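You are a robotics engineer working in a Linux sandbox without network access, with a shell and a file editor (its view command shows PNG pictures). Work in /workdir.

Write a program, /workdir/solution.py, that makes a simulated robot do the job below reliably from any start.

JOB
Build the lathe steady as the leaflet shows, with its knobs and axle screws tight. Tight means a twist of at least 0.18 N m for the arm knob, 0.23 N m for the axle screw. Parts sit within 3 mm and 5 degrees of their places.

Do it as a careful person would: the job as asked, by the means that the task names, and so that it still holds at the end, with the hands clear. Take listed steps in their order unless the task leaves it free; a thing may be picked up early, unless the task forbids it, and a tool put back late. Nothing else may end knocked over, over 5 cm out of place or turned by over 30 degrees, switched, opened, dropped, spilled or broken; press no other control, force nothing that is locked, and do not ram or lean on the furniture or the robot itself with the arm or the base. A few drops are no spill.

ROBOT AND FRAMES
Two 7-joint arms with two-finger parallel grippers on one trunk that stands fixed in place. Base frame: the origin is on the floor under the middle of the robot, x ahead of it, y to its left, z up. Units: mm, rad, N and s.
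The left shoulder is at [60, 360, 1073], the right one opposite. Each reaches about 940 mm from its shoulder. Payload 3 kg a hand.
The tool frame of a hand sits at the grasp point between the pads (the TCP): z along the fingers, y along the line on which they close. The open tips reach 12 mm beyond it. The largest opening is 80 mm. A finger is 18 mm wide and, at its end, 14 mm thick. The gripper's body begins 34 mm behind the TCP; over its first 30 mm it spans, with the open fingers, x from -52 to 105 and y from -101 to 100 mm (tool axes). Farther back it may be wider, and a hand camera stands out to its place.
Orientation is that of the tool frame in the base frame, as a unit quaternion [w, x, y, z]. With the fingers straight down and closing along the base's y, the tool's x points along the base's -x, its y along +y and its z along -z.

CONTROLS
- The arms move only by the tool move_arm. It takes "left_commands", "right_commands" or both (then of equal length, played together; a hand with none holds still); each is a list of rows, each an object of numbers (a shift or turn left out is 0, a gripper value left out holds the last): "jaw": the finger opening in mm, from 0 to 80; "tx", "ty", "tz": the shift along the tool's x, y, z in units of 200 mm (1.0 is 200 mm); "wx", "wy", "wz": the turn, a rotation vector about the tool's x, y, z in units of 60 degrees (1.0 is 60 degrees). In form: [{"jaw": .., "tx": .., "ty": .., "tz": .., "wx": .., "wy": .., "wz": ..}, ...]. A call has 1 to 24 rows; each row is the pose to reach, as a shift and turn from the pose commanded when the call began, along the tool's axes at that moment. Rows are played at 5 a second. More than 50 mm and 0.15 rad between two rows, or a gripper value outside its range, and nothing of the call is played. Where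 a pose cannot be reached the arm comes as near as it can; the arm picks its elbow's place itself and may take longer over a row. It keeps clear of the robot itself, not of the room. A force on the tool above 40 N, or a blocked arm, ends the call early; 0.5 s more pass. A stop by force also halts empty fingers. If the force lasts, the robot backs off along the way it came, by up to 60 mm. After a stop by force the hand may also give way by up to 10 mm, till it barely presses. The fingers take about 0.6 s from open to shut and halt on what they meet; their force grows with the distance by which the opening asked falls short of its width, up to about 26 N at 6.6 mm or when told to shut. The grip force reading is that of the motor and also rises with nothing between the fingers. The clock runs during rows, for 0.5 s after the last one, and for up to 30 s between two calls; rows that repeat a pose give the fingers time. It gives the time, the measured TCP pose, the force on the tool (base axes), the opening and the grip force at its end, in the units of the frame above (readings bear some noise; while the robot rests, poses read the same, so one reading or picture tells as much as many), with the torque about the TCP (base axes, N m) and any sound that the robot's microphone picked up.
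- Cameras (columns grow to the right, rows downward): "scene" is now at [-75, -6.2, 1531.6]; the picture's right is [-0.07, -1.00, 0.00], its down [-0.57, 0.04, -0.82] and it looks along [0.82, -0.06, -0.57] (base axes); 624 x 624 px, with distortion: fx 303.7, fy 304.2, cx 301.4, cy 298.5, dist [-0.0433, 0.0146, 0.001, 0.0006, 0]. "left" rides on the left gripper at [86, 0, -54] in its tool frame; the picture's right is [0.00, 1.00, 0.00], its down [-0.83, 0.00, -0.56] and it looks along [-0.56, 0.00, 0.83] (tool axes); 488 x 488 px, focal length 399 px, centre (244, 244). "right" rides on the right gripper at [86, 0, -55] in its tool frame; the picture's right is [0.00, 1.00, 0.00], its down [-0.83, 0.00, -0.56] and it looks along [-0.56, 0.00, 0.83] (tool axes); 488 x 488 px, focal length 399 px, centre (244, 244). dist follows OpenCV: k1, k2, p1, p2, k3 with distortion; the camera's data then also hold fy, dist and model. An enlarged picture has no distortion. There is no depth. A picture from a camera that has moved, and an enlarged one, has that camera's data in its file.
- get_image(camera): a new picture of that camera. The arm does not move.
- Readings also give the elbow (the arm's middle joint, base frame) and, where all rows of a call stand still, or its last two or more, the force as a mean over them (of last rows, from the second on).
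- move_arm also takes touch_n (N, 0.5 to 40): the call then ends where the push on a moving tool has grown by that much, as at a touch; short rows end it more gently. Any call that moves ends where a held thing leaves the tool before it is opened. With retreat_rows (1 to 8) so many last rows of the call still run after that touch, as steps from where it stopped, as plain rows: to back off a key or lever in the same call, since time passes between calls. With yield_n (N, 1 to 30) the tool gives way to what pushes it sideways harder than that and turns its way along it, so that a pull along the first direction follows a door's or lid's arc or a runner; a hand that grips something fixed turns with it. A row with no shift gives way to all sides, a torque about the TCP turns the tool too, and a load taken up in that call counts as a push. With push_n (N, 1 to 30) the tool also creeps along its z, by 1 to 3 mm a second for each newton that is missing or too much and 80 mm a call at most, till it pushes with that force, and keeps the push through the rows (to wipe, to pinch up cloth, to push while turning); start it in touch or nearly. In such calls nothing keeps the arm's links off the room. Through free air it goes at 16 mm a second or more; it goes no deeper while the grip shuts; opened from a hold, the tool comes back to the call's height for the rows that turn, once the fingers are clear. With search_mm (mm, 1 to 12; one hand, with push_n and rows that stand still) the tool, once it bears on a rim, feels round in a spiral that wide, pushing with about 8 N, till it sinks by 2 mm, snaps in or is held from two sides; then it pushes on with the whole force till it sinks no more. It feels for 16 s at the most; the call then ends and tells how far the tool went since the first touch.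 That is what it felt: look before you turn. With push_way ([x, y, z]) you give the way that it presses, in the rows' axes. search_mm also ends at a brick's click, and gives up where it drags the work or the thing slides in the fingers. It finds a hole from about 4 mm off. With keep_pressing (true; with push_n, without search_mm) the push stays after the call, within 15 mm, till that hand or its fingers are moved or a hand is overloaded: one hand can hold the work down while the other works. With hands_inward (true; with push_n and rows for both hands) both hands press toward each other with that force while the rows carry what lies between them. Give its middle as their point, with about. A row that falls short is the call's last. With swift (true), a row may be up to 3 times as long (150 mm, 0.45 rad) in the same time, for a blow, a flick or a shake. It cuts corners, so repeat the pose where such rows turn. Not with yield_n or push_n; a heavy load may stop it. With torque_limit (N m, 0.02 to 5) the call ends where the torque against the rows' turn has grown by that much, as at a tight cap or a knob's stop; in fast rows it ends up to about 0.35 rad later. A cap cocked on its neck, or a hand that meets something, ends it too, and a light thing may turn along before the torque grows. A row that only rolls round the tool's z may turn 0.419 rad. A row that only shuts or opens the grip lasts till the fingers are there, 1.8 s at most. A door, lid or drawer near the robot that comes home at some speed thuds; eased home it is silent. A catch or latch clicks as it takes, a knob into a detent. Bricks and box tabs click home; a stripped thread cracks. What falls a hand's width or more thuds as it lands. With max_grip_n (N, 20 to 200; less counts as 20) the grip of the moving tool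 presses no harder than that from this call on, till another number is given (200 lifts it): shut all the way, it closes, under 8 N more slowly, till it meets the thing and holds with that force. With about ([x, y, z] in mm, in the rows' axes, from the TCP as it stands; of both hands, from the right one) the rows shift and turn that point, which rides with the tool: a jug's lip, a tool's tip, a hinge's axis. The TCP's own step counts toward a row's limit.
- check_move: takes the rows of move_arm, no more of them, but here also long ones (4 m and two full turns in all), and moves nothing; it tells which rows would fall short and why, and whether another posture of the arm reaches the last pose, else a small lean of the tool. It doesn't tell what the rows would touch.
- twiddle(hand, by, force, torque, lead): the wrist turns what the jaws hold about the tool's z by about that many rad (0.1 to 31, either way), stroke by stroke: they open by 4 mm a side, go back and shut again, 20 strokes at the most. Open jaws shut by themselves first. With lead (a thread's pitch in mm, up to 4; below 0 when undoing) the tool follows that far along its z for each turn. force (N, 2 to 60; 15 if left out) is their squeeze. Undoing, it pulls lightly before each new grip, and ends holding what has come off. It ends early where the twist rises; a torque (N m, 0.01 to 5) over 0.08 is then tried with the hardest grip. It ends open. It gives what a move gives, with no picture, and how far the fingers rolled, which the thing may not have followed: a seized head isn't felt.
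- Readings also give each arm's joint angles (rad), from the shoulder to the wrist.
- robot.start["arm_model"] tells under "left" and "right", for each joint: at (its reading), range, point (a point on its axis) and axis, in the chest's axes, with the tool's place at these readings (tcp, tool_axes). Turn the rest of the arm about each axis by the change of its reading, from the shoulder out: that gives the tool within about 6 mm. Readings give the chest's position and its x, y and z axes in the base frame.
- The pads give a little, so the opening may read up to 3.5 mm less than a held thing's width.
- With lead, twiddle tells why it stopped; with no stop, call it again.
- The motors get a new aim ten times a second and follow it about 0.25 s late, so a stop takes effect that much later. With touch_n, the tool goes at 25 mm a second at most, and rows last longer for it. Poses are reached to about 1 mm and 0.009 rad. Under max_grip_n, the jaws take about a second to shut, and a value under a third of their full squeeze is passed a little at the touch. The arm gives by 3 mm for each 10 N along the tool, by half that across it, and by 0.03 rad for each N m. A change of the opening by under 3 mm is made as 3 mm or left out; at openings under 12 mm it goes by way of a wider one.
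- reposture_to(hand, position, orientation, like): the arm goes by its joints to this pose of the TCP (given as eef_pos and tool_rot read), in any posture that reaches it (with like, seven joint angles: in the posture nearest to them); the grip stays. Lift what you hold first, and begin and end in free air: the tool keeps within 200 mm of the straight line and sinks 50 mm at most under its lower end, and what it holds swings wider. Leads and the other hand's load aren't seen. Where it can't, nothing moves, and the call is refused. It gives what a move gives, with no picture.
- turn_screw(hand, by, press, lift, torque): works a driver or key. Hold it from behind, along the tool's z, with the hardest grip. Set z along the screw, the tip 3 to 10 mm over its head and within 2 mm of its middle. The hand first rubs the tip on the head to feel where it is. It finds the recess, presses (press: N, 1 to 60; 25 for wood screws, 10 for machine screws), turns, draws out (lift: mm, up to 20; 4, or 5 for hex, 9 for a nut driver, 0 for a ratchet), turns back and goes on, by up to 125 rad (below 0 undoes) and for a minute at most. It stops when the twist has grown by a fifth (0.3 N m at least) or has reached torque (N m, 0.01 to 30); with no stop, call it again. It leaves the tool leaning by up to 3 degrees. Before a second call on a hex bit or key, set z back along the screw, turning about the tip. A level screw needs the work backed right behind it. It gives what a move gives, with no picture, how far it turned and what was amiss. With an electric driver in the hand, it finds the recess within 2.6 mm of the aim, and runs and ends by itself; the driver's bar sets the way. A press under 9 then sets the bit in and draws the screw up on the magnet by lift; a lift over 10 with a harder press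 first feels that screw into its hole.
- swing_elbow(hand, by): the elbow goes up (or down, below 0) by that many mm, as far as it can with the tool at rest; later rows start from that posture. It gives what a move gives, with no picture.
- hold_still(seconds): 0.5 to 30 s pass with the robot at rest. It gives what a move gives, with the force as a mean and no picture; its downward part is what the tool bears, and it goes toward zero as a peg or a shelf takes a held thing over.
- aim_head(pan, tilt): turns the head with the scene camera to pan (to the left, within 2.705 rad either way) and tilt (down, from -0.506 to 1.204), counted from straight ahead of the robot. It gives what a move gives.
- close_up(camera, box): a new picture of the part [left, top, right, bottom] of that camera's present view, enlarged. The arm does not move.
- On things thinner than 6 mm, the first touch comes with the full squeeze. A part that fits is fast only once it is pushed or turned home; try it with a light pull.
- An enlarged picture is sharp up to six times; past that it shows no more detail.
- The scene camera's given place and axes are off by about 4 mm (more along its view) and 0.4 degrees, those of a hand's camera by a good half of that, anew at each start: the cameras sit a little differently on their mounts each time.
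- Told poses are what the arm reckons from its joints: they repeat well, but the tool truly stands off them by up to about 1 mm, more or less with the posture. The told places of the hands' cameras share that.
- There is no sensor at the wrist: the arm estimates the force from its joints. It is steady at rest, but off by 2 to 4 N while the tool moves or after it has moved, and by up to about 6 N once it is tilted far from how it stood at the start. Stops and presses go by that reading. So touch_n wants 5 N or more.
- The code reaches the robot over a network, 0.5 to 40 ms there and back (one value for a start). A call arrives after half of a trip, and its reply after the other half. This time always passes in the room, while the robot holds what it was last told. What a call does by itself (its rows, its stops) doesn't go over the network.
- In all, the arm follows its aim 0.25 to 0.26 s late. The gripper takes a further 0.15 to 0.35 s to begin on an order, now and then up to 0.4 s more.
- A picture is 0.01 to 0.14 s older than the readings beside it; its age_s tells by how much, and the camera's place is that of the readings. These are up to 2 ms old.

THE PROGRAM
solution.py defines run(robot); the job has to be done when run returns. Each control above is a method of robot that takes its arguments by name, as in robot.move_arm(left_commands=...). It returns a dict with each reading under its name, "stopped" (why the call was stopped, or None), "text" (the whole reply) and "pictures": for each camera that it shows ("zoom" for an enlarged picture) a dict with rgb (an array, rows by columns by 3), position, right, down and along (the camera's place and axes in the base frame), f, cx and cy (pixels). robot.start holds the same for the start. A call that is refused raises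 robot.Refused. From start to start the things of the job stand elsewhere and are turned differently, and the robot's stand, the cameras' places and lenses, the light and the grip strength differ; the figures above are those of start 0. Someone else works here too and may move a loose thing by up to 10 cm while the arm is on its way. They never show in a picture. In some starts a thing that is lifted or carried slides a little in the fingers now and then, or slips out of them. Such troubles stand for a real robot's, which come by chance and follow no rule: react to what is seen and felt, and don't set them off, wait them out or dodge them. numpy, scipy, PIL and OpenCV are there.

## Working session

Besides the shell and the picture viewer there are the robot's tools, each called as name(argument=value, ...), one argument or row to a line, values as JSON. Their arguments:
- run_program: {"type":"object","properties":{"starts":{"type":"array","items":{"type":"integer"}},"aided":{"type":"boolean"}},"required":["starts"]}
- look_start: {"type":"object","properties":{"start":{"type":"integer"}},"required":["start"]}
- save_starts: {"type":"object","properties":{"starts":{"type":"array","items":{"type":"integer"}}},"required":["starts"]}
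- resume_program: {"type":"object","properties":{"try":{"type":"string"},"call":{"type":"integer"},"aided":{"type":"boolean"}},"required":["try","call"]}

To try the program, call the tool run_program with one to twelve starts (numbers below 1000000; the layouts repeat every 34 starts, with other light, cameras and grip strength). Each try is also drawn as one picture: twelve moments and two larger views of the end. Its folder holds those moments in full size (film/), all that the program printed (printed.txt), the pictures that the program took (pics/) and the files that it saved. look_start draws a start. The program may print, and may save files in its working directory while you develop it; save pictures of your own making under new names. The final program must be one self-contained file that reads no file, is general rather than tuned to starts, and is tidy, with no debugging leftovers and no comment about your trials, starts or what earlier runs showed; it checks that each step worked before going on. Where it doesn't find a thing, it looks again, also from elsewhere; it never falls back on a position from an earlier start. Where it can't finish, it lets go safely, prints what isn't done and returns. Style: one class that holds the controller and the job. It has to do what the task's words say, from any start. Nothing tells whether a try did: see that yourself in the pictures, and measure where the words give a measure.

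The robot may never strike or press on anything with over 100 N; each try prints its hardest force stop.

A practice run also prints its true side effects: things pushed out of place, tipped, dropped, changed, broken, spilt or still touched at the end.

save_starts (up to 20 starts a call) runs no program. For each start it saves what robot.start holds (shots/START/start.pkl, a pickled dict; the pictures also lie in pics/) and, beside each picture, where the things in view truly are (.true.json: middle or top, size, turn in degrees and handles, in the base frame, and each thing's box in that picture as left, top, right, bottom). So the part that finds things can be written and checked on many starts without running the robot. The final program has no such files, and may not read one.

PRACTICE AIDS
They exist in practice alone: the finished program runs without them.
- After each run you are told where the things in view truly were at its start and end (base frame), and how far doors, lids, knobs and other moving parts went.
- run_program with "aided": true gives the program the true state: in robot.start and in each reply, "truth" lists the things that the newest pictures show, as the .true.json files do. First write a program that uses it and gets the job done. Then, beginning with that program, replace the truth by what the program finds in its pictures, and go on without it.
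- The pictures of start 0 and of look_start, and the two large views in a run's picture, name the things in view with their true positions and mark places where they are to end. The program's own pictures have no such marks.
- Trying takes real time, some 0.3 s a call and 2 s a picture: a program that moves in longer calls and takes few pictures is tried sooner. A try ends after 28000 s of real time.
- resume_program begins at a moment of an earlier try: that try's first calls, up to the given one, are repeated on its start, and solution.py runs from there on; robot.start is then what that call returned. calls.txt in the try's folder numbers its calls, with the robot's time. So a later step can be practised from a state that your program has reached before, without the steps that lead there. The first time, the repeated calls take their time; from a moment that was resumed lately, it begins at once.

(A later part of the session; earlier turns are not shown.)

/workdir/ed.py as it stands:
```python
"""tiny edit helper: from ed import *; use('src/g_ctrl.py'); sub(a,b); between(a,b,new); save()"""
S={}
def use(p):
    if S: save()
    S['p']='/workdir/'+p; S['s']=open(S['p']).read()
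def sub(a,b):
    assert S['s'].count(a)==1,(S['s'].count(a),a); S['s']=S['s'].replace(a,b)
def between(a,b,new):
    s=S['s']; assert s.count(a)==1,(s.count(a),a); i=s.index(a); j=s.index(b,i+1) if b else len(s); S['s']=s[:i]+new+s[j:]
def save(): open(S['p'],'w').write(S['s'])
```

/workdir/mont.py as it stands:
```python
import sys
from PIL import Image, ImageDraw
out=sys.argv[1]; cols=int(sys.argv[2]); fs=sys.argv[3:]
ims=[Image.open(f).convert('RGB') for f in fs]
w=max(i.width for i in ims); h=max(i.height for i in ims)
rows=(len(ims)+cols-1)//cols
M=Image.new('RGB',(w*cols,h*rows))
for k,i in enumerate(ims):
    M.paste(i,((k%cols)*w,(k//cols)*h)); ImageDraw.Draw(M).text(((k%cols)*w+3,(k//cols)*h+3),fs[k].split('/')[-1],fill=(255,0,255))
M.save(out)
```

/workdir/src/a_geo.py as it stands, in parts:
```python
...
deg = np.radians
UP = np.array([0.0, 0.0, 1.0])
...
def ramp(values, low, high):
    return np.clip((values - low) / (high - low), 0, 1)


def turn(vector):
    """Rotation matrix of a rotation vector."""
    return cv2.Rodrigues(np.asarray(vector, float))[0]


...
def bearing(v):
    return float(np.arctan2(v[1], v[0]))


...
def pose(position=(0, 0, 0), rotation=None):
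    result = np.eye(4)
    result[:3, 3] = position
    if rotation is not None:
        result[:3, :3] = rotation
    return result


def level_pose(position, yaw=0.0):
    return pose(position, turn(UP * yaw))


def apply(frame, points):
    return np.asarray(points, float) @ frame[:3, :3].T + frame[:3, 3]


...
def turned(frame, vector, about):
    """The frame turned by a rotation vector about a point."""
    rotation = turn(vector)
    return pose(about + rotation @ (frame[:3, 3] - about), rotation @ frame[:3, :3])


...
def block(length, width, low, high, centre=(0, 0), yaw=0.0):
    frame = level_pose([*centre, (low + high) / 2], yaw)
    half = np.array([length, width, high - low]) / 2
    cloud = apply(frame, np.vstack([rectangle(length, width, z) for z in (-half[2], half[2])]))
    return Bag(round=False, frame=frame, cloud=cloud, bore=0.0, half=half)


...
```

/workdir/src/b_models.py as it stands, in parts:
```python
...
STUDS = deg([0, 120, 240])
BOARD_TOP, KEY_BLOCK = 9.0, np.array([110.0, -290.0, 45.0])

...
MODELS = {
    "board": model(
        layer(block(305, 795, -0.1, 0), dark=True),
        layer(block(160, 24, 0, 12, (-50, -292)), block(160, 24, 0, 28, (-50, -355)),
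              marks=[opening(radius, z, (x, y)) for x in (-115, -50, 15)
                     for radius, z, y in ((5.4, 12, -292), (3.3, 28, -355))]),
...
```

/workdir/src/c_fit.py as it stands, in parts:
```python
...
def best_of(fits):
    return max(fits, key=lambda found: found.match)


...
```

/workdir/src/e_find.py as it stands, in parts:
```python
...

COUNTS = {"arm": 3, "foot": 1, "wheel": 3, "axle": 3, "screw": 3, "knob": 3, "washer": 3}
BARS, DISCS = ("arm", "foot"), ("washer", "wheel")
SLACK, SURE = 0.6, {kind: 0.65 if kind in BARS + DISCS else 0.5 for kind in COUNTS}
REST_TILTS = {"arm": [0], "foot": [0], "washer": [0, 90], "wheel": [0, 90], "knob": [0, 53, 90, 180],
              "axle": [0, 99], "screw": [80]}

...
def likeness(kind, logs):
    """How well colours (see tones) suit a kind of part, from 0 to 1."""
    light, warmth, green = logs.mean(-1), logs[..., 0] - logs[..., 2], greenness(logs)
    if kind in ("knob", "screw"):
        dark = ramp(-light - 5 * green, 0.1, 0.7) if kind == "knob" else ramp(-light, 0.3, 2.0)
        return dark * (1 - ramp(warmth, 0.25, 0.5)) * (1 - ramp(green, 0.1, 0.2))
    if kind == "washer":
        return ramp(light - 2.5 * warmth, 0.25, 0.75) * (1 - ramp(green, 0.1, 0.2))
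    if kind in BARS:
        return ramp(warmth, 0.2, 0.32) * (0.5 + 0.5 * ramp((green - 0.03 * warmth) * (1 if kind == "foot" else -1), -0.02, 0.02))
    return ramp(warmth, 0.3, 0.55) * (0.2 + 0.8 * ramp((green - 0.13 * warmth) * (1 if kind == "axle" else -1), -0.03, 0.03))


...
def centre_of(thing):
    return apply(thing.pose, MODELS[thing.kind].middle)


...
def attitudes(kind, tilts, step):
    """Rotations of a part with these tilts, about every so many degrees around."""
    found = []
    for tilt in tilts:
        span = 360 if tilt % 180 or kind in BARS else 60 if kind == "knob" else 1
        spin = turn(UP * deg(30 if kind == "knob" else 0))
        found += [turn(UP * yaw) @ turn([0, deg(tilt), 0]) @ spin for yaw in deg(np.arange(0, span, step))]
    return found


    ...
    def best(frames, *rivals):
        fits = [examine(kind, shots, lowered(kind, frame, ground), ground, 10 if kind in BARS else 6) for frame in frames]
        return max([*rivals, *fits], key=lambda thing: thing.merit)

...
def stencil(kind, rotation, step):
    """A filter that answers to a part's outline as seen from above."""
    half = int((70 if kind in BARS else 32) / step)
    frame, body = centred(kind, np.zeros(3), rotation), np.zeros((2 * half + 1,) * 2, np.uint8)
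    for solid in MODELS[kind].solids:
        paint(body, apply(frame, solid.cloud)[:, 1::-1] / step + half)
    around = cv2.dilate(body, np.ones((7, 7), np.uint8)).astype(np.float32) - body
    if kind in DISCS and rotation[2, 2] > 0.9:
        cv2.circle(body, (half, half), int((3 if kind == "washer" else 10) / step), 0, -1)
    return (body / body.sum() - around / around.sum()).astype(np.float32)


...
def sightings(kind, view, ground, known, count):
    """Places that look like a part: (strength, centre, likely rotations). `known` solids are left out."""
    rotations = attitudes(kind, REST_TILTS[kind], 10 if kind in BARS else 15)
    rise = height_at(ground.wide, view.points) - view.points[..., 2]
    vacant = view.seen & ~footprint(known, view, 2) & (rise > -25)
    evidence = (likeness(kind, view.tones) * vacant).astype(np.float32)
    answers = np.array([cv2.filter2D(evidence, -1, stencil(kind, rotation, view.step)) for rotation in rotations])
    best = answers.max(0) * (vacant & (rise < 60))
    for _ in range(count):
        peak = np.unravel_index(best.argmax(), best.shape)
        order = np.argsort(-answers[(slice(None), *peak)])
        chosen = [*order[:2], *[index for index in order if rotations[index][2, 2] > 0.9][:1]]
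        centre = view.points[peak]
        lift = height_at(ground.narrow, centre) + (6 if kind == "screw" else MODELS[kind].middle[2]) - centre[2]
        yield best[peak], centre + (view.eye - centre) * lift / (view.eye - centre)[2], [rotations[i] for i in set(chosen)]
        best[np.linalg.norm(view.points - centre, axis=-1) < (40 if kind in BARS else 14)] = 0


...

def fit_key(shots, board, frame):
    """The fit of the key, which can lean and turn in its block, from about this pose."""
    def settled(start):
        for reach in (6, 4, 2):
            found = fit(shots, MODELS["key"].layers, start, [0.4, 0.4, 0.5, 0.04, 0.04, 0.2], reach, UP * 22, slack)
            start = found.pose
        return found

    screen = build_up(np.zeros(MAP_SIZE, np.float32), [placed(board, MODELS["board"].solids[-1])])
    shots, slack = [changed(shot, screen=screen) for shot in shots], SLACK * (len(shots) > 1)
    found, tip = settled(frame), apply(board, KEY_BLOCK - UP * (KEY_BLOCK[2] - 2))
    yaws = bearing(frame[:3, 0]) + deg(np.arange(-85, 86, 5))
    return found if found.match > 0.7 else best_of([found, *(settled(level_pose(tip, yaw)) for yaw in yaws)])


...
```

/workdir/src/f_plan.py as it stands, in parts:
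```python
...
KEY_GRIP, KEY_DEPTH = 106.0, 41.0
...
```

run_program(
  starts=[37,39,42,44],
)

```text
start 37: the program ran to its end; ended at 2140 s after 1013 calls; force stops 0; side effects: none; picture: runs/031_start37/film.png
truly, at the start (base frame, mm): steady ring middle [755.0, -50.0, 772.0], turned -90.0 degrees; steady foot middle [815.0, 275.0, 764.0], turned -90.0 degrees; slotted arm middle [613.0, 333.0, 755.0], turned 103.0 degrees; clamp washer middle [606.0, 152.0, 753.0], turned -148.0 degrees; brass axle middle [803.0, -320.0, 764.0], turned -52.0 degrees; steady wheel middle [591.0, -293.0, 755.0], turned 111.0 degrees; slotted arm middle [695.0, 275.0, 755.0], turned -90.0 degrees; clamp washer middle [732.0, 125.0, 753.0], turned -53.0 degrees; brass axle middle [673.0, -479.0, 748.0], turned 0.0 degrees; steady wheel middle [705.0, -272.0, 758.0], turned -90.0 degrees; slotted arm middle [755.0, 275.0, 755.0], turned -90.0 degrees; clamp washer middle [881.0, 117.0, 753.0], turned 55.0 degrees; brass axle middle [824.0, -372.0, 764.0], turned 75.0 degrees; steady wheel middle [819.0, -498.0, 749.0], turned -30.0 degrees; arm knob middle [862.0, 313.0, 760.0], turned 35.0 degrees; axle screw middle [613.0, -504.0, 746.0], turned -142.0 degrees
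truly, at the end (base frame, mm): steady ring middle [711.0, -43.0, 772.0], turned -65.0 degrees; steady foot middle [659.0, 67.0, 782.0], turned 25.0 degrees; slotted arm middle [631.0, -47.0, 773.0], turned 175.0 degrees; clamp washer middle [761.0, -148.0, 783.0], turned -84.0 degrees; brass axle middle [734.0, -91.0, 788.0], turned -139.0 degrees; steady wheel middle [676.0, -51.0, 793.0], turned 63.0 degrees; slotted arm middle [753.0, -132.0, 773.0], turned -65.0 degrees; brass axle middle [676.0, -50.0, 788.0], turned -157.0 degrees; steady wheel middle [740.0, -20.0, 793.0], turned -70.0 degrees; slotted arm middle [765.0, 17.0, 773.0], turned 55.0 degrees; clamp washer middle [613.0, -45.0, 783.0], turned 152.0 degrees; brass axle middle [740.0, -20.0, 788.0], turned 146.0 degrees; steady wheel middle [734.0, -91.0, 793.0], turned -4.0 degrees; arm knob middle [612.0, -45.0, 799.0], turned -90.0 degrees; arm knob middle [775.0, 31.0, 799.0], turned 81.0 degrees; axle screw middle [740.0, -20.0, 789.0], turned 123.0 degrees
Setback: the arm is not where it was
The lathe steady is built.

start 39: the program ran to its end; ended at 1844 s after 947 calls; force stops 0; side effects: none; picture: runs/031_start39/film.png
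truly, at the start (base frame, mm): steady ring middle [762.0, -55.0, 772.0], turned -90.0 degrees; steady foot middle [822.0, 270.0, 764.0], turned -90.0 degrees; slotted arm middle [651.0, 229.0, 755.0], turned -97.0 degrees; clamp washer middle [712.0, 113.0, 753.0], turned 44.0 degrees; brass axle middle [745.0, -314.0, 764.0], turned 27.0 degrees; steady wheel middle [641.0, -277.0, 758.0], turned -90.0 degrees; slotted arm middle [702.0, 270.0, 755.0], turned -90.0 degrees; clamp washer middle [594.0, 104.0, 744.0], turned 13.0 degrees; brass axle middle [608.0, -465.0, 755.0], turned 117.0 degrees; steady wheel middle [599.0, -410.0, 755.0], turned -109.0 degrees; slotted arm middle [689.0, 390.0, 746.0], turned 180.0 degrees; clamp washer middle [789.0, 134.0, 753.0], turned -53.0 degrees; brass axle middle [831.0, -397.0, 764.0], turned 134.0 degrees; steady wheel middle [786.0, -462.0, 756.0], turned 21.0 degrees; arm knob middle [775.0, 240.0, 760.0], turned 167.0 degrees; axle screw middle [837.0, -270.0, 755.0], turned 15.0 degrees
truly, at the end (base frame, mm): steady ring middle [716.0, -45.0, 772.0], turned -68.0 degrees; steady foot middle [670.0, 67.0, 782.0], turned 22.0 degrees; slotted arm middle [635.0, -45.0, 773.0], turned 172.0 degrees; steady wheel middle [747.0, -23.0, 793.0], turned -70.0 degrees; slotted arm middle [754.0, -137.0, 773.0], turned -68.0 degrees; clamp washer middle [761.0, -153.0, 783.0], turned -109.0 degrees; steady wheel middle [679.0, -52.0, 793.0], turned -42.0 degrees; slotted arm middle [774.0, 12.0, 773.0], turned 52.0 degrees; steady wheel middle [737.0, -95.0, 793.0], turned 164.0 degrees; arm knob middle [785.0, 25.0, 799.0], turned 77.0 degrees; arm knob middle [618.0, -43.0, 799.0], turned 85.0 degrees; arm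 knob middle [760.0, -153.0, 799.0], turned 147.0 degrees; tee handle hex key middle [870.0, -345.0, 810.0], turned -90.0 degrees; buffing cloth middle [778.0, -609.0, 759.0], its own corners [[665.0, -634.0, 741.0], [773.0, -630.0, 741.0], [901.0, -531.0, 741.0], [760.0, -664.0, 762.0]], 20% lying open
Setback: the axle did not come away
Setback: the screw did not come away
The lathe steady is built.

start 42: the program ran to its end; ended at 1961 s after 952 calls; force stops 0; side effects: none; picture: runs/031_start42/film.png
truly, at the start (base frame, mm): steady ring middle [755.0, -50.0, 772.0], turned -90.0 degrees; steady foot middle [800.0, 391.0, 755.0], turned 7.0 degrees; slotted arm middle [643.0, 343.0, 755.0], turned 81.0 degrees; clamp washer middle [591.0, -52.0, 750.0], turned -108.0 degrees; brass axle middle [807.0, -419.0, 764.0], turned -2.0 degrees; steady wheel middle [681.0, -302.0, 758.0], turned 103.0 degrees; slotted arm middle [659.0, 232.0, 755.0], turned -163.0 degrees; clamp washer middle [668.0, 167.0, 753.0], turned 79.0 degrees; brass axle middle [596.0, -325.0, 753.0], turned 92.0 degrees; steady wheel middle [816.0, -359.0, 758.0], turned -166.0 degrees; slotted arm middle [755.0, 275.0, 755.0], turned -90.0 degrees; clamp washer middle [871.0, 139.0, 753.0], turned -143.0 degrees; brass axle middle [607.0, -418.0, 764.0], turned -49.0 degrees; steady wheel middle [775.0, -272.0, 758.0], turned -90.0 degrees; arm knob middle [841.0, 237.0, 760.0], turned 34.0 degrees; axle screw middle [683.0, -450.0, 751.0], turned -53.0 degrees
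truly, at the end (base frame, mm): steady ring middle [712.0, -39.0, 772.0], turned -66.0 degrees; steady foot middle [662.0, 72.0, 782.0], turned 24.0 degrees; slotted arm middle [752.0, -130.0, 773.0], turned -66.0 degrees; clamp washer middle [759.0, -145.0, 783.0], turned -169.0 degrees; steady wheel middle [742.0, -17.0, 793.0], turned 120.0 degrees; slotted arm middle [631.0, -42.0, 773.0], turned 174.0 degrees; clamp washer middle [778.0, 34.0, 783.0], turned 67.0 degrees; steady wheel middle [676.0, -46.0, 793.0], turned -5.0 degrees; slotted arm middle [768.0, 19.0, 773.0], turned 54.0 degrees; clamp washer middle [614.0, -40.0, 783.0], turned -56.0 degrees; steady wheel middle [734.0, -90.0, 793.0], turned -65.0 degrees; arm knob middle [613.0, -40.0, 799.0], turned -35.0 degrees; axle screw middle [675.0, -46.0, 789.0], turned -38.0 degrees; arm knob middle [778.0, 34.0, 799.0], turned -156.0 degrees; axle screw middle [734.0, -89.0, 789.0], turned -61.0 degrees; arm knob middle [759.0, -146.0, 799.0], turned 88.0 degrees
Setback: the wheel is not where it was
The lathe steady is built.

start 44: the program ran to its end; ended at 1951 s after 956 calls; force stops 0; side effects: none; picture: runs/031_start44/film.png
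truly, at the start (base frame, mm): steady ring middle [755.0, -50.0, 772.0], turned -90.0 degrees; steady foot middle [815.0, 275.0, 764.0], turned -90.0 degrees; slotted arm middle [626.0, 255.0, 755.0], turned -107.0 degrees; clamp washer middle [606.0, 64.0, 753.0], turned -98.0 degrees; brass axle middle [747.0, -496.0, 755.0], turned 18.0 degrees; steady wheel middle [593.0, -271.0, 755.0], turned -95.0 degrees; slotted arm middle [695.0, 275.0, 755.0], turned -90.0 degrees; clamp washer middle [636.0, 118.0, 753.0], turned 139.0 degrees; brass axle middle [776.0, -478.0, 748.0], turned -177.0 degrees; steady wheel middle [827.0, -460.0, 755.0], turned 72.0 degrees; slotted arm middle [774.0, 336.0, 755.0], turned 89.0 degrees; clamp washer middle [914.0, 173.0, 751.0], turned 77.0 degrees; brass axle middle [664.0, -312.0, 764.0], turned 179.0 degrees; steady wheel middle [703.0, -444.0, 758.0], turned -19.0 degrees; arm knob middle [873.0, 341.0, 760.0], turned -99.0 degrees; axle screw middle [634.0, -466.0, 750.0], turned -115.0 degrees
truly, at the end (base frame, mm): steady ring middle [706.0, -34.0, 772.0], turned -67.0 degrees; steady foot middle [659.0, 78.0, 782.0], turned 23.0 degrees; slotted arm middle [745.0, -126.0, 773.0], turned -68.0 degrees; clamp washer middle [774.0, 37.0, 783.0], turned -88.0 degrees; brass axle middle [728.0, -84.0, 788.0], turned 62.0 degrees; steady wheel middle [736.0, -12.0, 793.0], turned 31.0 degrees; slotted arm middle [625.0, -34.0, 773.0], turned 173.0 degrees; clamp washer middle [751.0, -141.0, 783.0], turned 64.0 degrees; brass axle middle [670.0, -39.0, 788.0], turned -22.0 degrees; steady wheel middle [670.0, -39.0, 793.0], turned -142.0 degrees; slotted arm middle [763.0, 23.0, 773.0], turned 53.0 degrees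; clamp washer middle [608.0, -32.0, 783.0], turned 170.0 degrees; steady wheel middle [728.0, -83.0, 793.0], turned -49.0 degrees; arm knob middle [751.0, -141.0, 799.0], turned -93.0 degrees; axle screw middle [736.0, -12.0, 789.0], turned 132.0 degrees; arm knob middle [608.0, -32.0, 799.0], turned 88.0 degrees
Setback: the foot did not come away
Setback: the right hand did not get where it was sent (stopped in row 12 (right hand): the held thing left the tool; the commanded pose is now the measured one)
The lathe steady is built.
```

```bash
cd /workdir; for s in 37 39 42 44; do echo "== $s"; grep -B4 -A1 '!!' runs/031_start$s/log.txt | sed -e 's/; the commanded pose[^[]*//' | cut -c1-220; tail -1 runs/031_start$s/log.txt; done; grep -c straighten runs/031*/log.txt
```

```text
== 37
 119  229.9    arm1 True at [0.25 0.2 ] yaw 0.3 hole [ 0.25 -0.01] 0.83/301 0.98/311 0.65/321 0.77/305
 119  229.9 >add arm
 119  229.9  <plan PLAN idx 2 cost 4.6 | arm [693.8 274.2 749.4] tilt0.0>-146 yaw-89.9 m1.00 | pick left [693.8 274.2 766.1] yaw-89 lean0>33 g(0, 0)[ 0.   0.  16.7] open44 | put left [632.7 -47.7 784.2] yaw176 lean0>39 g
 121  235.6   seen arm [693.5 275.7 749.5] tilt0.6>-116 yaw-90.9 m0.00 d [-0.34  1.45  0.05]
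 121  235.6   !! pick RuntimeError('the arm is not where it was') 
 121  235.6 >regroup
1013 2139.5 END undone [] real 2994 cpu 210
== 39
 482  945.4   seen axle [ 745.4 -313.6  748.8] tilt0.0>65 yaw-6.4 m0.83 d [1.12 0.2  0.  ]
 485  950.3   lower right off [-0.05  0.01  0.06] rot 0.5 F [0.5, -0.5, 2.1] str 605
 486  951.6   shut 11.2
 487  953.5   * move_arm {} [ 745.6 -313.6  830.8] yaw21 lean0>55 F [-0.4, 0.0, 0.1] Tz 0.08 w 0.0 stopped in row 8 (right hand): the held thing left the tool
 487  953.5   !! pick RuntimeError('the axle did not come away') 
 487  953.5 >regroup
--
 787 1488.3   seen screw [ 792.7 -337.5  751.6] tilt80.0>-3 yaw-86.2 m0.74 d [-0.26 -0.02  0.12]
 790 1493.4   lower right off [-0.06  0.31 -0.42] rot 0.4 F [-1.2, -1.4, 3.9] str 633
 791 1494.7   shut 3.6
 792 1496.5   * move_arm {} [ 804.  -338.3  817.7] yaw-3 lean9>-4 F [-0.4, -0.7, 0.4] Tz 0.08 w 0.0 stopped in row 8 (right hand): the held thing left the tool
 792 1496.5   !! pick RuntimeError('the screw did not come away') 
 792 1496.5 >regroup
 947 1844.4 END undone [] real 2479 cpu 191
== 42
 591 1145.6    fit see_seated d [-0.02 -0.03  0.05] r [0.7] match 0.82/152 of 
 591 1145.6 >add wheel
 591 1145.6  <plan PLAN idx 1 cost 3.9 | wheel [ 681.1 -301.8  748.6] tilt0.0>53 yaw-5.6 m0.90 | pick right [ 681.1 -301.8  765.6] yaw69 lean0>-126 g(0, 0)[ 0.  0. 17.] open54 | put right [741.6 -16.9 801.4] yaw54 lean0>
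 593 1152.1   seen wheel [ 681.7 -308.1  748.1] tilt8.6>121 yaw-2.1 m0.00 d [-0.1  -5.17 -0.62]
 593 1152.1   !! pick RuntimeError('the wheel is not where it was') 
 593 1152.1 >regroup
 952 1961.0 END undone [] real 2669 cpu 201
== 44
  87  166.2   seen foot [814.7 275.2 748.6] tilt0.0>86 yaw90.0 m1.00 d [0.73 0.86 0.01]
  90  171.3   lower left off [-0.28 -0.38 -0.16] rot 0.2 F [0.4, 1.3, 1.3] str 680
  91  172.7   shut 27.7
  92  174.4   * move_arm {} [813.9 255.4 823.6] yaw-90 lean0>44 F [-0.1, 0.2, 0.2] Tz -0.17 w 0.0 stopped in row 7 (left hand): the held thing left the tool
  92  174.4   !! pick RuntimeError('the foot did not come away') 
  92  174.4 >regroup
--
 801 1538.3   lower right off [-0.41  0.24  0.37] rot 0.5 F [0.6, 0.3, -0.1] str 609
 802 1539.6   shut 3.4
 803 1541.7  <pick True 
 805 1545.5   * move_arm {} [ 755.5 -336.4  849.8] yaw62 lean5>-6 F [-0.2, -0.1, -2.0] Tz -0.24 w 0.0 stopped in row 12 (right hand): the held thing left the tool
 805 1545.5   !! set_down RuntimeError('the right hand did not get where it was sent (stopped in row 12 (right hand): the held thing left the tool
 805 1545.5 >regroup
 956 1950.8 END undone [] real 2616 cpu 216
runs/031_start37/log.txt:0
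runs/031_start39/log.txt:0
runs/031_start42/log.txt:0
runs/031_start44/log.txt:0
```

```bash
cd /workdir
cp -r src src_bak13 && cat > /tmp/e.py <<'EOF'
from ed import *
use('src/e_find.py')
sub('''"knob": 3, "washer": 3}''','''"knob": 3, "washer": 3, "key": 1}''')
sub('''BARS, DISCS = ("arm", "foot"), ("washer", "wheel")''','''BARS, DISCS, PINS = ("arm", "foot"), ("washer", "wheel"), ("screw", "key")''')
sub('''"axle": [0, 99], "screw": [80]}''','''"axle": [0, 99], "screw": [80], "key": [86]}''')
sub('''    if kind == "washer":
        return ramp(light''','''    if kind == "key":
        return ramp(-warmth, 0.5, 0.9)
    if kind == "washer":
        return ramp(light''')
sub('''turn(UP * deg(30 if kind == "knob" else 0))''','''turn(UP * deg({"knob": 30, "key": 90}.get(kind, 0)))''')
sub('''    if kind in BARS:
        return best([turned(thing.pose, thing.pose[:3, axis] * tip, centre_of(thing))
                     for axis, tip in ((0, 0.3), (0, -0.3), (1, 0.1), (1, -0.1))], thing)
''','''    if kind in (*BARS, "key"):
        tips = np.array([[0.3, 0, 0], [0, 0.1, 0]] if kind in BARS else [[0.2, 0, 0], [0.4, 0, 0], [0, 0, 0.4]])
        return best([turned(thing.pose, thing.pose[:3, :3] @ tip, centre_of(thing)) for tip in (*tips, *-tips)], thing)
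''')
sub('''(70 if kind in BARS else 32)''','''(70 if kind in (*BARS, "key") else 32)''')
sub('''(6 if kind == "screw" else MODELS''','''(6 if kind in PINS else MODELS''')
sub('''    found, tip = settled(frame), apply(board, KEY_BLOCK - UP * (KEY_BLOCK[2] - 2))
    yaws = bearing(frame[:3, 0]) + deg(np.arange(-85, 86, 5))
    return found if found.match > 0.7 else best_of([found, *(settled(level_pose(tip, yaw)) for yaw in yaws)])
''','''    found, yaws = settled(frame), bearing(frame[:3, 0]) + deg(np.arange(-85, 86, 5))
    return found if found.match > 0.7 else best_of([found, *(settled(key_stand(board, yaw)) for yaw in yaws)])
''')
sub('''def fit_key(''','''def key_stand(board, yaw):
    """The pose of the key, upright in its block."""
    return level_pose(apply(board, KEY_BLOCK - UP * KEY_DEPTH), yaw)


def fit_key(''')
save()
use('src/b_models.py')
sub('''BOARD_TOP, KEY_BLOCK = 9.0, np.array([110.0, -290.0, 45.0])''','''BOARD_TOP, KEY_BLOCK, KEY_DEPTH = 9.0, np.array([110.0, -290.0, 45.0]), 43.0''')
save()
EOF
grep -n "KEY_DEPTH\|self.key" src/*.py; grep -h "lower right" runs/031_start*/log.txt | tail -1; for s in 37 39 42 44; do grep -A12 ">return_key" runs/031_start$s/log.txt | cut -c1-170; done
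```

```text
src/f_plan.py:15:KEY_GRIP, KEY_DEPTH = 106.0, 41.0
src/g_ctrl.py:30:        self.table = self.board = self.ring = self.home = self.key = self.held = self.attempt = self.unchecked = None
src/g_ctrl.py:148:        return build_up(self.ground(), solids_of(thing for thing in [*self.loose, self.key] if id(thing) not in skipped))
src/g_ctrl.py:236:        self.key = Bag(kind="key", pose=stand, yaw=bearing(stand[:3, 0]), stowed=True)
src/g_ctrl.py:247:            self.board, self.key.pose = moved @ self.board, moved @ self.key.pose
src/g_ctrl.py:254:        screen, relief = build_up(ground, solids_of([self.key])), terrain(ground)
src/g_ctrl.py:263:        fixed = [solid for solid in solids_of([self.key, *self.steady()]) if not solid.bore]
src/g_ctrl.py:831:        hand, grip = "right", key_grip(self.key.pose)
src/g_ctrl.py:833:            tool = within_reach(hand, self.key.pose, grip.part, KEY_GRIP, 5)
src/g_ctrl.py:837:        self.seize(self.key, Bag(hand=hand, grip=grip, opening=45), tool, -tool[:3, 2])
src/g_ctrl.py:838:        self.key.stowed = False
src/g_ctrl.py:893:        hand, stood = held.hand, level_pose(self.key.pose[:3, 3], self.key.yaw)
src/g_ctrl.py:895:            tool = within_reach(hand, stood, held.part, KEY_DEPTH, 2.5)
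src/g_ctrl.py:900:            tool = within_reach(hand, pose(apply(board, KEY_BLOCK - UP * KEY_DEPTH), stood[:3, :3]), held.part, KEY_DEPTH, 2.5)
src/g_ctrl.py:903:            if 8 < height < KEY_DEPTH + 4:
src/g_ctrl.py:904:                feel = {"search_mm": 3} if height > KEY_DEPTH - 3 else {}
src/g_ctrl.py:916:        found = fit_key([self.look(hand)], self.board, self.key.pose)
src/g_ctrl.py:917:        self.key.stowed = found.match > 0.4
src/g_ctrl.py:918:        if not self.key.stowed:
src/g_ctrl.py:920:        self.key.pose = found.pose
src/g_ctrl.py:937:        fixed, choices = build_up(self.bench, solids_of([self.key])), []
src/g_ctrl.py:965:            _, *around = solids_of([*self.steady(ring), *self.loose, self.key])
src/g_ctrl.py:1007:        if self.key.stowed and any(in_view(tile, centre_of(self.key)) for tile in sum(stations, [])):
src/g_ctrl.py:1008:            found = fit_key(sum(stations, []), self.board, self.key.pose)
src/g_ctrl.py:1009:            self.key.pose = found.pose if found.match > 0.6 else self.key.pose
src/g_ctrl.py:1066:                + ["the key is not in its block"] * bool(self.key and not self.key.stowed))
 951 1942.4  lower right off [-0.22 -0.19 -0.03] rot 0.2 F [0.4, -3.0, -0.9] str 708
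 983 2064.5 >return_key
 985 2070.0  fit see_held d [ 0.02 -0.17 -0.12] r [ 0.1 -0.1  0. ] match 0.80/192 of 
 986 2070.0  fit return_key d [0.69 0.45 0.  ] r [-0. -0.  0.] match 0.99/86
 989 2075.1  * move_arm {'touch_n': 7.0} [ 861.5 -340.3  897. ] yaw-90 lean2>1 F [-0.6, -1.0, 3.6] Tz 0.02 w 19.6 stopped in row 8 (right hand): the force on the tool cha
 989 2075.1  lower right off [-1.54  0.34 38.52] rot 0.3 F [-0.6, -1.0, 3.6] str 707
 990 2092.0  * move_arm {'push_n': 8, 'push_way': [-0.0009424473611679619, -0.002301838673727101, 0.9999969066610614], 'search_mm': 3} [ 862.8 -339.8  896.1] yaw-91 lean1
 993 2095.1  fit see_held d [-1.2  -0.87 -1.16] r [ 0.5 -0.7  0. ] match 0.80/188 of 
 994 2095.1  fit return_key d [0.57 0.17 0.  ] r [-0. -0.  0.] match 0.99/86
 998 2100.9  * move_arm {'touch_n': 7.0} [ 862.9 -341.2  895.8] yaw-90 lean2>28 F [-0.4, -0.8, 3.2] Tz 0.05 w 19.6 stopped in row 3 (right hand): the force on the tool ch
 998 2100.9  lower right off [-0.63 -0.29 38.46] rot 0.5 F [-0.4, -0.8, 3.2] str 708
 999 2117.6  * move_arm {'push_n': 8, 'push_way': [-0.012323153757671634, -0.010548986271139395, 0.9998684207285068], 'search_mm': 3} [ 864.7 -340.9  894.9] yaw-90 lean2>
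1002 2120.8  fit see_held d [-0.97 -0.36 -1.21] r [ 0.2 -0.5  0. ] match 0.81/188 of 
1003 2120.8  fit return_key d [1.02 0.24 0.  ] r [-0. -0.  0.] match 0.99/90
 927 1796.2 >return_key
 929 1801.8  fit see_held d [-1.6  -0.42 -0.29] r [ 0.3 -0.8 -0. ] match 0.80/190 of 
 930 1801.8  fit return_key d [0.86 0.42 0.  ] r [-0. -0.  0.] match 0.99/83
 933 1806.6  * move_arm {'touch_n': 7.0} [ 867.2 -345.1  896. ] yaw-90 lean2>19 F [-2.2, -0.7, 2.4] Tz 0.16 w 19.8 stopped in row 7 (right hand): the force on the tool ch
 933 1806.6  lower right off [-1.34 -0.34 38.76] rot 0.2 F [-2.2, -0.7, 2.4] str 710
 934 1823.8  * move_arm {'push_n': 8, 'push_way': [-0.014402623665024764, -0.004391189328166768, 0.9998866345180579], 'search_mm': 3} [ 869.3 -343.7  893.8] yaw-89 lean2>
 937 1826.9  fit see_held d [-1.88 -0.85 -2.33] r [ 0.5 -1.  -0. ] match 0.81/182 of 
 938 1826.9  fit return_key d [1.04 0.3  0.  ] r [-0. -0.  0.] match 0.99/90
 941 1831.7  * move_arm {'touch_n': 7.0} [ 867.4 -345.6  893.1] yaw-90 lean3>29 F [-2.1, -1.2, 3.4] Tz 0.22 w 19.8 stopped in row 7 (right hand): the force on the tool ch
 941 1831.7  lower right off [-1.42 -0.83 38.15] rot 0.1 F [-2.1, -1.2, 3.4] str 709
 942 1836.0  * move_arm {'push_n': 8, 'push_way': [-0.03215812107540965, -0.012687529565294235, 0.9994022622760217], 'search_mm': 3} [ 869.4 -345.3  854. ] yaw-90 lean2>4
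 945 1839.5 >wind_up
 947 1844.4 END undone [] real 2479 cpu 191
 932 1904.3 >return_key
 934 1910.0  fit see_held d [-1.38 -0.45 -0.39] r [ 0.3 -0.7 -0.1] match 0.78/184 of 
 935 1910.0  fit return_key d [ 1.32 -0.39  0.  ] r [-0. -0.  0.] match 0.99/82
 938 1914.8  * move_arm {'touch_n': 7.0} [ 863.6 -341.1  896.5] yaw-89 lean1>25 F [0.9, 1.9, 3.5] Tz 0.08 w 19.8 stopped in row 7 (right hand): the force on the tool chan
 938 1914.8  lower right off [-0.23 -0.11 38.78] rot 0.3 F [0.9, 1.9, 3.5] str 709
 939 1931.5  * move_arm {'push_n': 8, 'push_way': [-0.013007874185904265, -0.00461486457715672, 0.9999047445802505], 'search_mm': 3} [ 864.8 -343.3  895.4] yaw-89 lean2>4
 942 1934.7  fit see_held d [ 1.28 -1.02 -1.09] r [ 0.6  0.7 -0. ] match 0.81/182 of 
 943 1934.7  fit return_key d [ 0.87 -0.23  0.  ] r [-0. -0.  0.] match 0.99/88
 946 1939.5  * move_arm {'touch_n': 7.0} [ 863.6 -340.7  895.8] yaw-89 lean1>0 F [1.5, 0.6, 0.6] Tz 0.22 w 19.8 stopped in row 7 (right hand): the force on the tool chang
 946 1939.5  lower right off [-0.37  0.08 39.15] rot 0.2 F [1.5, 0.6, 0.6] str 709
 947 1952.6  * move_arm {'push_n': 8, 'push_way': [-0.0003299125599607215, -0.014302845049768047, 0.9998976546533062], 'search_mm': 3} [ 861.2 -341.9  855.2] yaw-90 lean2
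 950 1956.0 >wind_up
 952 1961.0 END undone [] real 2669 cpu 201
 944 1929.9 >return_key
 946 1934.7  fit see_held d [-2.63 -0.79 -0.39] r [ 0.4 -1.5 -0.6] match 0.79/189 of 
 947 1934.7  fit return_key d [0.78 0.3  0.  ] r [-0. -0.  0.] match 0.99/87
 951 1942.4  lower right off [-0.22 -0.19 -0.03] rot 0.2 F [0.4, -3.0, -0.9] str 708
 954 1945.8 >wind_up
 956 1950.8 END undone [] real 2616 cpu 216
```

```bash
cd /workdir && for r in 031_start37 031_start39 031_start42 031_start44 030_start41 030_start43 029_start34 029_start38 029_start40; do echo == $r; sed -n '/>return_key/,$p' runs/$r/log.txt | grep -v -E "touch_n|wind_up|END" | sed -e "s/\* move_arm {.*'search_mm': 3}/SEARCH/; s/\* move_arm {.*\]}/PUSH/; s/stopped in row.*\['the right tool//; s/None \['the right tool//; s/since the first touch//; s/  */ /g" | cut -c1-130; done
```

```text
== 031_start37
 983 2064.5 >return_key
 985 2070.0 fit see_held d [ 0.02 -0.17 -0.12] r [ 0.1 -0.1 0. ] match 0.80/192 of 
 986 2070.0 fit return_key d [0.69 0.45 0. ] r [-0. -0. 0.] match 0.99/86
 989 2075.1 lower right off [-1.54 0.34 38.52] rot 0.3 F [-0.6, -1.0, 3.6] str 707
 990 2092.0 SEARCH [ 862.8 -339.8 896.1] yaw-91 lean1>24 F [-3.3, 0.6, 8.9] Tz 0.11 w 19.6 went : [1.9, 0.4, -1.1]']
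 993 2095.1 fit see_held d [-1.2 -0.87 -1.16] r [ 0.5 -0.7 0. ] match 0.80/188 of 
 994 2095.1 fit return_key d [0.57 0.17 0. ] r [-0. -0. 0.] match 0.99/86
 998 2100.9 lower right off [-0.63 -0.29 38.46] rot 0.5 F [-0.4, -0.8, 3.2] str 708
 999 2117.6 SEARCH [ 864.7 -340.9 894.9] yaw-90 lean2>35 F [-2.0, 1.1, 9.2] Tz 0.1 w 19.6 went : [1.6, 0.4, -1.2]']
1002 2120.8 fit see_held d [-0.97 -0.36 -1.21] r [ 0.2 -0.5 0. ] match 0.81/188 of 
1003 2120.8 fit return_key d [1.02 0.24 0. ] r [-0. -0. 0.] match 0.99/90
1007 2126.4 lower right off [-1.32 0.41 38.56] rot 0.4 F [0.1, -0.6, 0.8] str 708
1008 2131.1 SEARCH [ 864.1 -340.4 854.9] yaw-89 lean2>15 F [-0.3, 0.4, 0.8] Tz 0.05 w 19.6 went : [1.7, -0.1, -38.1]']
== 031_start39
 927 1796.2 >return_key
 929 1801.8 fit see_held d [-1.6 -0.42 -0.29] r [ 0.3 -0.8 -0. ] match 0.80/190 of 
 930 1801.8 fit return_key d [0.86 0.42 0. ] r [-0. -0. 0.] match 0.99/83
 933 1806.6 lower right off [-1.34 -0.34 38.76] rot 0.2 F [-2.2, -0.7, 2.4] str 710
 934 1823.8 SEARCH [ 869.3 -343.7 893.8] yaw-89 lean2>28 F [-4.0, -1.7, 7.2] Tz 0.08 w 19.8 went : [2.0, 1.5, -2.2]']
 937 1826.9 fit see_held d [-1.88 -0.85 -2.33] r [ 0.5 -1. -0. ] match 0.81/182 of 
 938 1826.9 fit return_key d [1.04 0.3 0. ] r [-0. -0. 0.] match 0.99/90
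 941 1831.7 lower right off [-1.42 -0.83 38.15] rot 0.1 F [-2.1, -1.2, 3.4] str 709
 942 1836.0 SEARCH [ 869.4 -345.3 854. ] yaw-90 lean2>47 F [-2.2, -1.7, 4.0] Tz 0.1 w 19.8 went : [2.0, -0.3, -39.0]']
== 031_start42
 932 1904.3 >return_key
 934 1910.0 fit see_held d [-1.38 -0.45 -0.39] r [ 0.3 -0.7 -0.1] match 0.78/184 of 
 935 1910.0 fit return_key d [ 1.32 -0.39 0. ] r [-0. -0. 0.] match 0.99/82
 938 1914.8 lower right off [-0.23 -0.11 38.78] rot 0.3 F [0.9, 1.9, 3.5] str 709
 939 1931.5 SEARCH [ 864.8 -343.3 895.4] yaw-89 lean2>42 F [-0.4, 4.7, 7.3] Tz 0.16 w 19.8 went : [1.2, -2.6, -1.2]']
 942 1934.7 fit see_held d [ 1.28 -1.02 -1.09] r [ 0.6 0.7 -0. ] match 0.81/182 of 
 943 1934.7 fit return_key d [ 0.87 -0.23 0. ] r [-0. -0. 0.] match 0.99/88
 946 1939.5 lower right off [-0.37 0.08 39.15] rot 0.2 F [1.5, 0.6, 0.6] str 709
 947 1952.6 SEARCH [ 861.2 -341.9 855.2] yaw-90 lean2>-20 F [-0.3, 2.2, 0.9] Tz 0.11 w 19.8 went : [-2.3, -1.4, -40.6]']
== 031_start44
 944 1929.9 >return_key
 946 1934.7 fit see_held d [-2.63 -0.79 -0.39] r [ 0.4 -1.5 -0.6] match 0.79/189 of 
 947 1934.7 fit return_key d [0.78 0.3 0. ] r [-0. -0. 0.] match 0.99/87
 951 1942.4 lower right off [-0.22 -0.19 -0.03] rot 0.2 F [0.4, -3.0, -0.9] str 708
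== 030_start41
 845 1837.3 >return_key
 847 1843.3 fit see_held d [ 0.32 -0.59 -0.01] r [0.4 0.1 0.3] match 0.85/195 of 
 848 1843.3 fit return_key d [ 0.17 0.64 -0. ] r [ 0. 0. -0.] match 0.99/85
 852 1848.7 lower right off [-0.48 -0.4 38.35] rot 0.1 F [0.9, 1.0, -0.9] str 709
 853 1853.6 SEARCH [ 864.1 -339.9 856.3] yaw-89 lean1>-39 F [0.9, -0.8, 0.4] Tz -0.13 w 19.6 went : [1.1, 1.0, -39.2]']
 856 1857.0 fit fit_key d [ 0.51 -0.79 0.34] r [-1.8 -1.3 0.2] match 0.97/166
 856 1857.0 fit fit_key d [ 0.04 -0.11 0.1 ] r [-0.1 -0. -0. ] match 0.96/166
== 030_start43
 982 2002.7 >return_key
 984 2007.2 fit see_held d [-2.45 -0.59 -0.29] r [ 0.3 -1.4 0.4] match 0.79/189 of 
 985 2007.2 fit return_key d [ 0.6 -0.92 0. ] r [-0. -0. -0.] match 0.99/86
 989 2016.3 lower right off [-0.28 0.39 0.33] rot 0.6 F [-2.1, -5.2, 3.4] str 709
 992 2019.8 fit fit_key d [ 0.52 -0.67 -0.02] r [-1.7 -1.3 0.1] match 0.89/166
 992 2019.8 fit fit_key d [ 0.05 -0.06 -0.01] r [-0. -0. 0.] match 0.89/166
== 029_start34
 939 1912.1 >return_key
 941 1917.3 fit see_held d [-1.03 -0.14 -0.24] r [ 0.1 -0.6 0.2] match 0.78/191 of 
 942 1917.3 fit return_key d [ 1.3 -0.15 0. ] r [-0. -0. 0.] match 0.99/81
 946 1924.6 lower right off [-0.38 -0.01 0.23] rot 0.3 F [-1.1, -2.7, 2.5] str 708
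 949 1928.3 fit fit_key d [ 0.68 -0.29 0.31] r [-0.8 -1.8 -0.1] match 0.88/167
 949 1928.3 fit fit_key d [0.03 0.02 0.11] r [-0. -0. 0.] match 0.88/167
== 029_start38
 928 1938.4 >return_key
 930 1942.6 fit see_held d [-2.33 -0.29 -0.17] r [ 0.2 -1.1 0.1] match 0.81/188 of 
 931 1942.6 fit return_key d [ 0.02 -1.1 0. ] r [-0. -0. -0.] match 0.99/85
 935 1949.8 lower right off [-0.49 -0.76 1.03] rot 0.3 F [-1.1, -0.1, -0.6] str 709
 938 1953.3 fit fit_key d [ 0.61 -0.35 0.1 ] r [-0.8 -1.5 -0.5] match 0.90/167
 938 1953.3 fit fit_key d [ 0.08 -0.08 0.05] r [-0. -0. -0.] match 0.90/167
== 029_start40
 949 1778.2 >return_key
 951 1782.7 fit see_held d [-0.8 -0.62 -0.3 ] r [ 0.4 -0.4 -0.1] match 0.88/186 of 
 952 1782.7 fit return_key d [ 0.65 1.05 -0. ] r [0. 0. 0.] match 0.99/86
 955 1787.3 lower right off [-0.78 0.04 38.49] rot 0.3 F [-0.4, -0.3, 1.0] str 709
 956 1804.4 SEARCH [ 864. -341.3 894.7] yaw-90 lean2>19 F [-2.5, 2.9, 6.4] Tz 0.21 w 19.9 went : [1.0, -2.9, -0.5]']
 959 1807.5 fit see_held d [ 2.55 -0.37 -2.36] r [ 0.2 1.5 -0.1] match 0.82/185 of 
 960 1807.5 fit return_key d [ 0.48 0.8 -0. ] r [0. 0. 0.] match 1.00/89
 964 1815.2 lower right off [-0.74 0.1 0.84] rot 0.5 F [-0.3, -0.8, -1.5] str 708
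 967 1818.5 fit fit_key d [ 0.52 -0.54 0.09] r [-1.2 -1.1 -0.4] match 0.97/170
 967 1818.5 fit fit_key d [ 0.12 -0.19 0.12] r [-0.1 -0.1 0. ] match 0.97/170
```

```bash
cd /workdir && python3 mont.py pics/m.png 3 runs/031_start37/f0985_see_held.jpg runs/031_start37/f0986_return_key.jpg runs/031_start42/f0935_return_key.jpg
```

```text
(no output)
```

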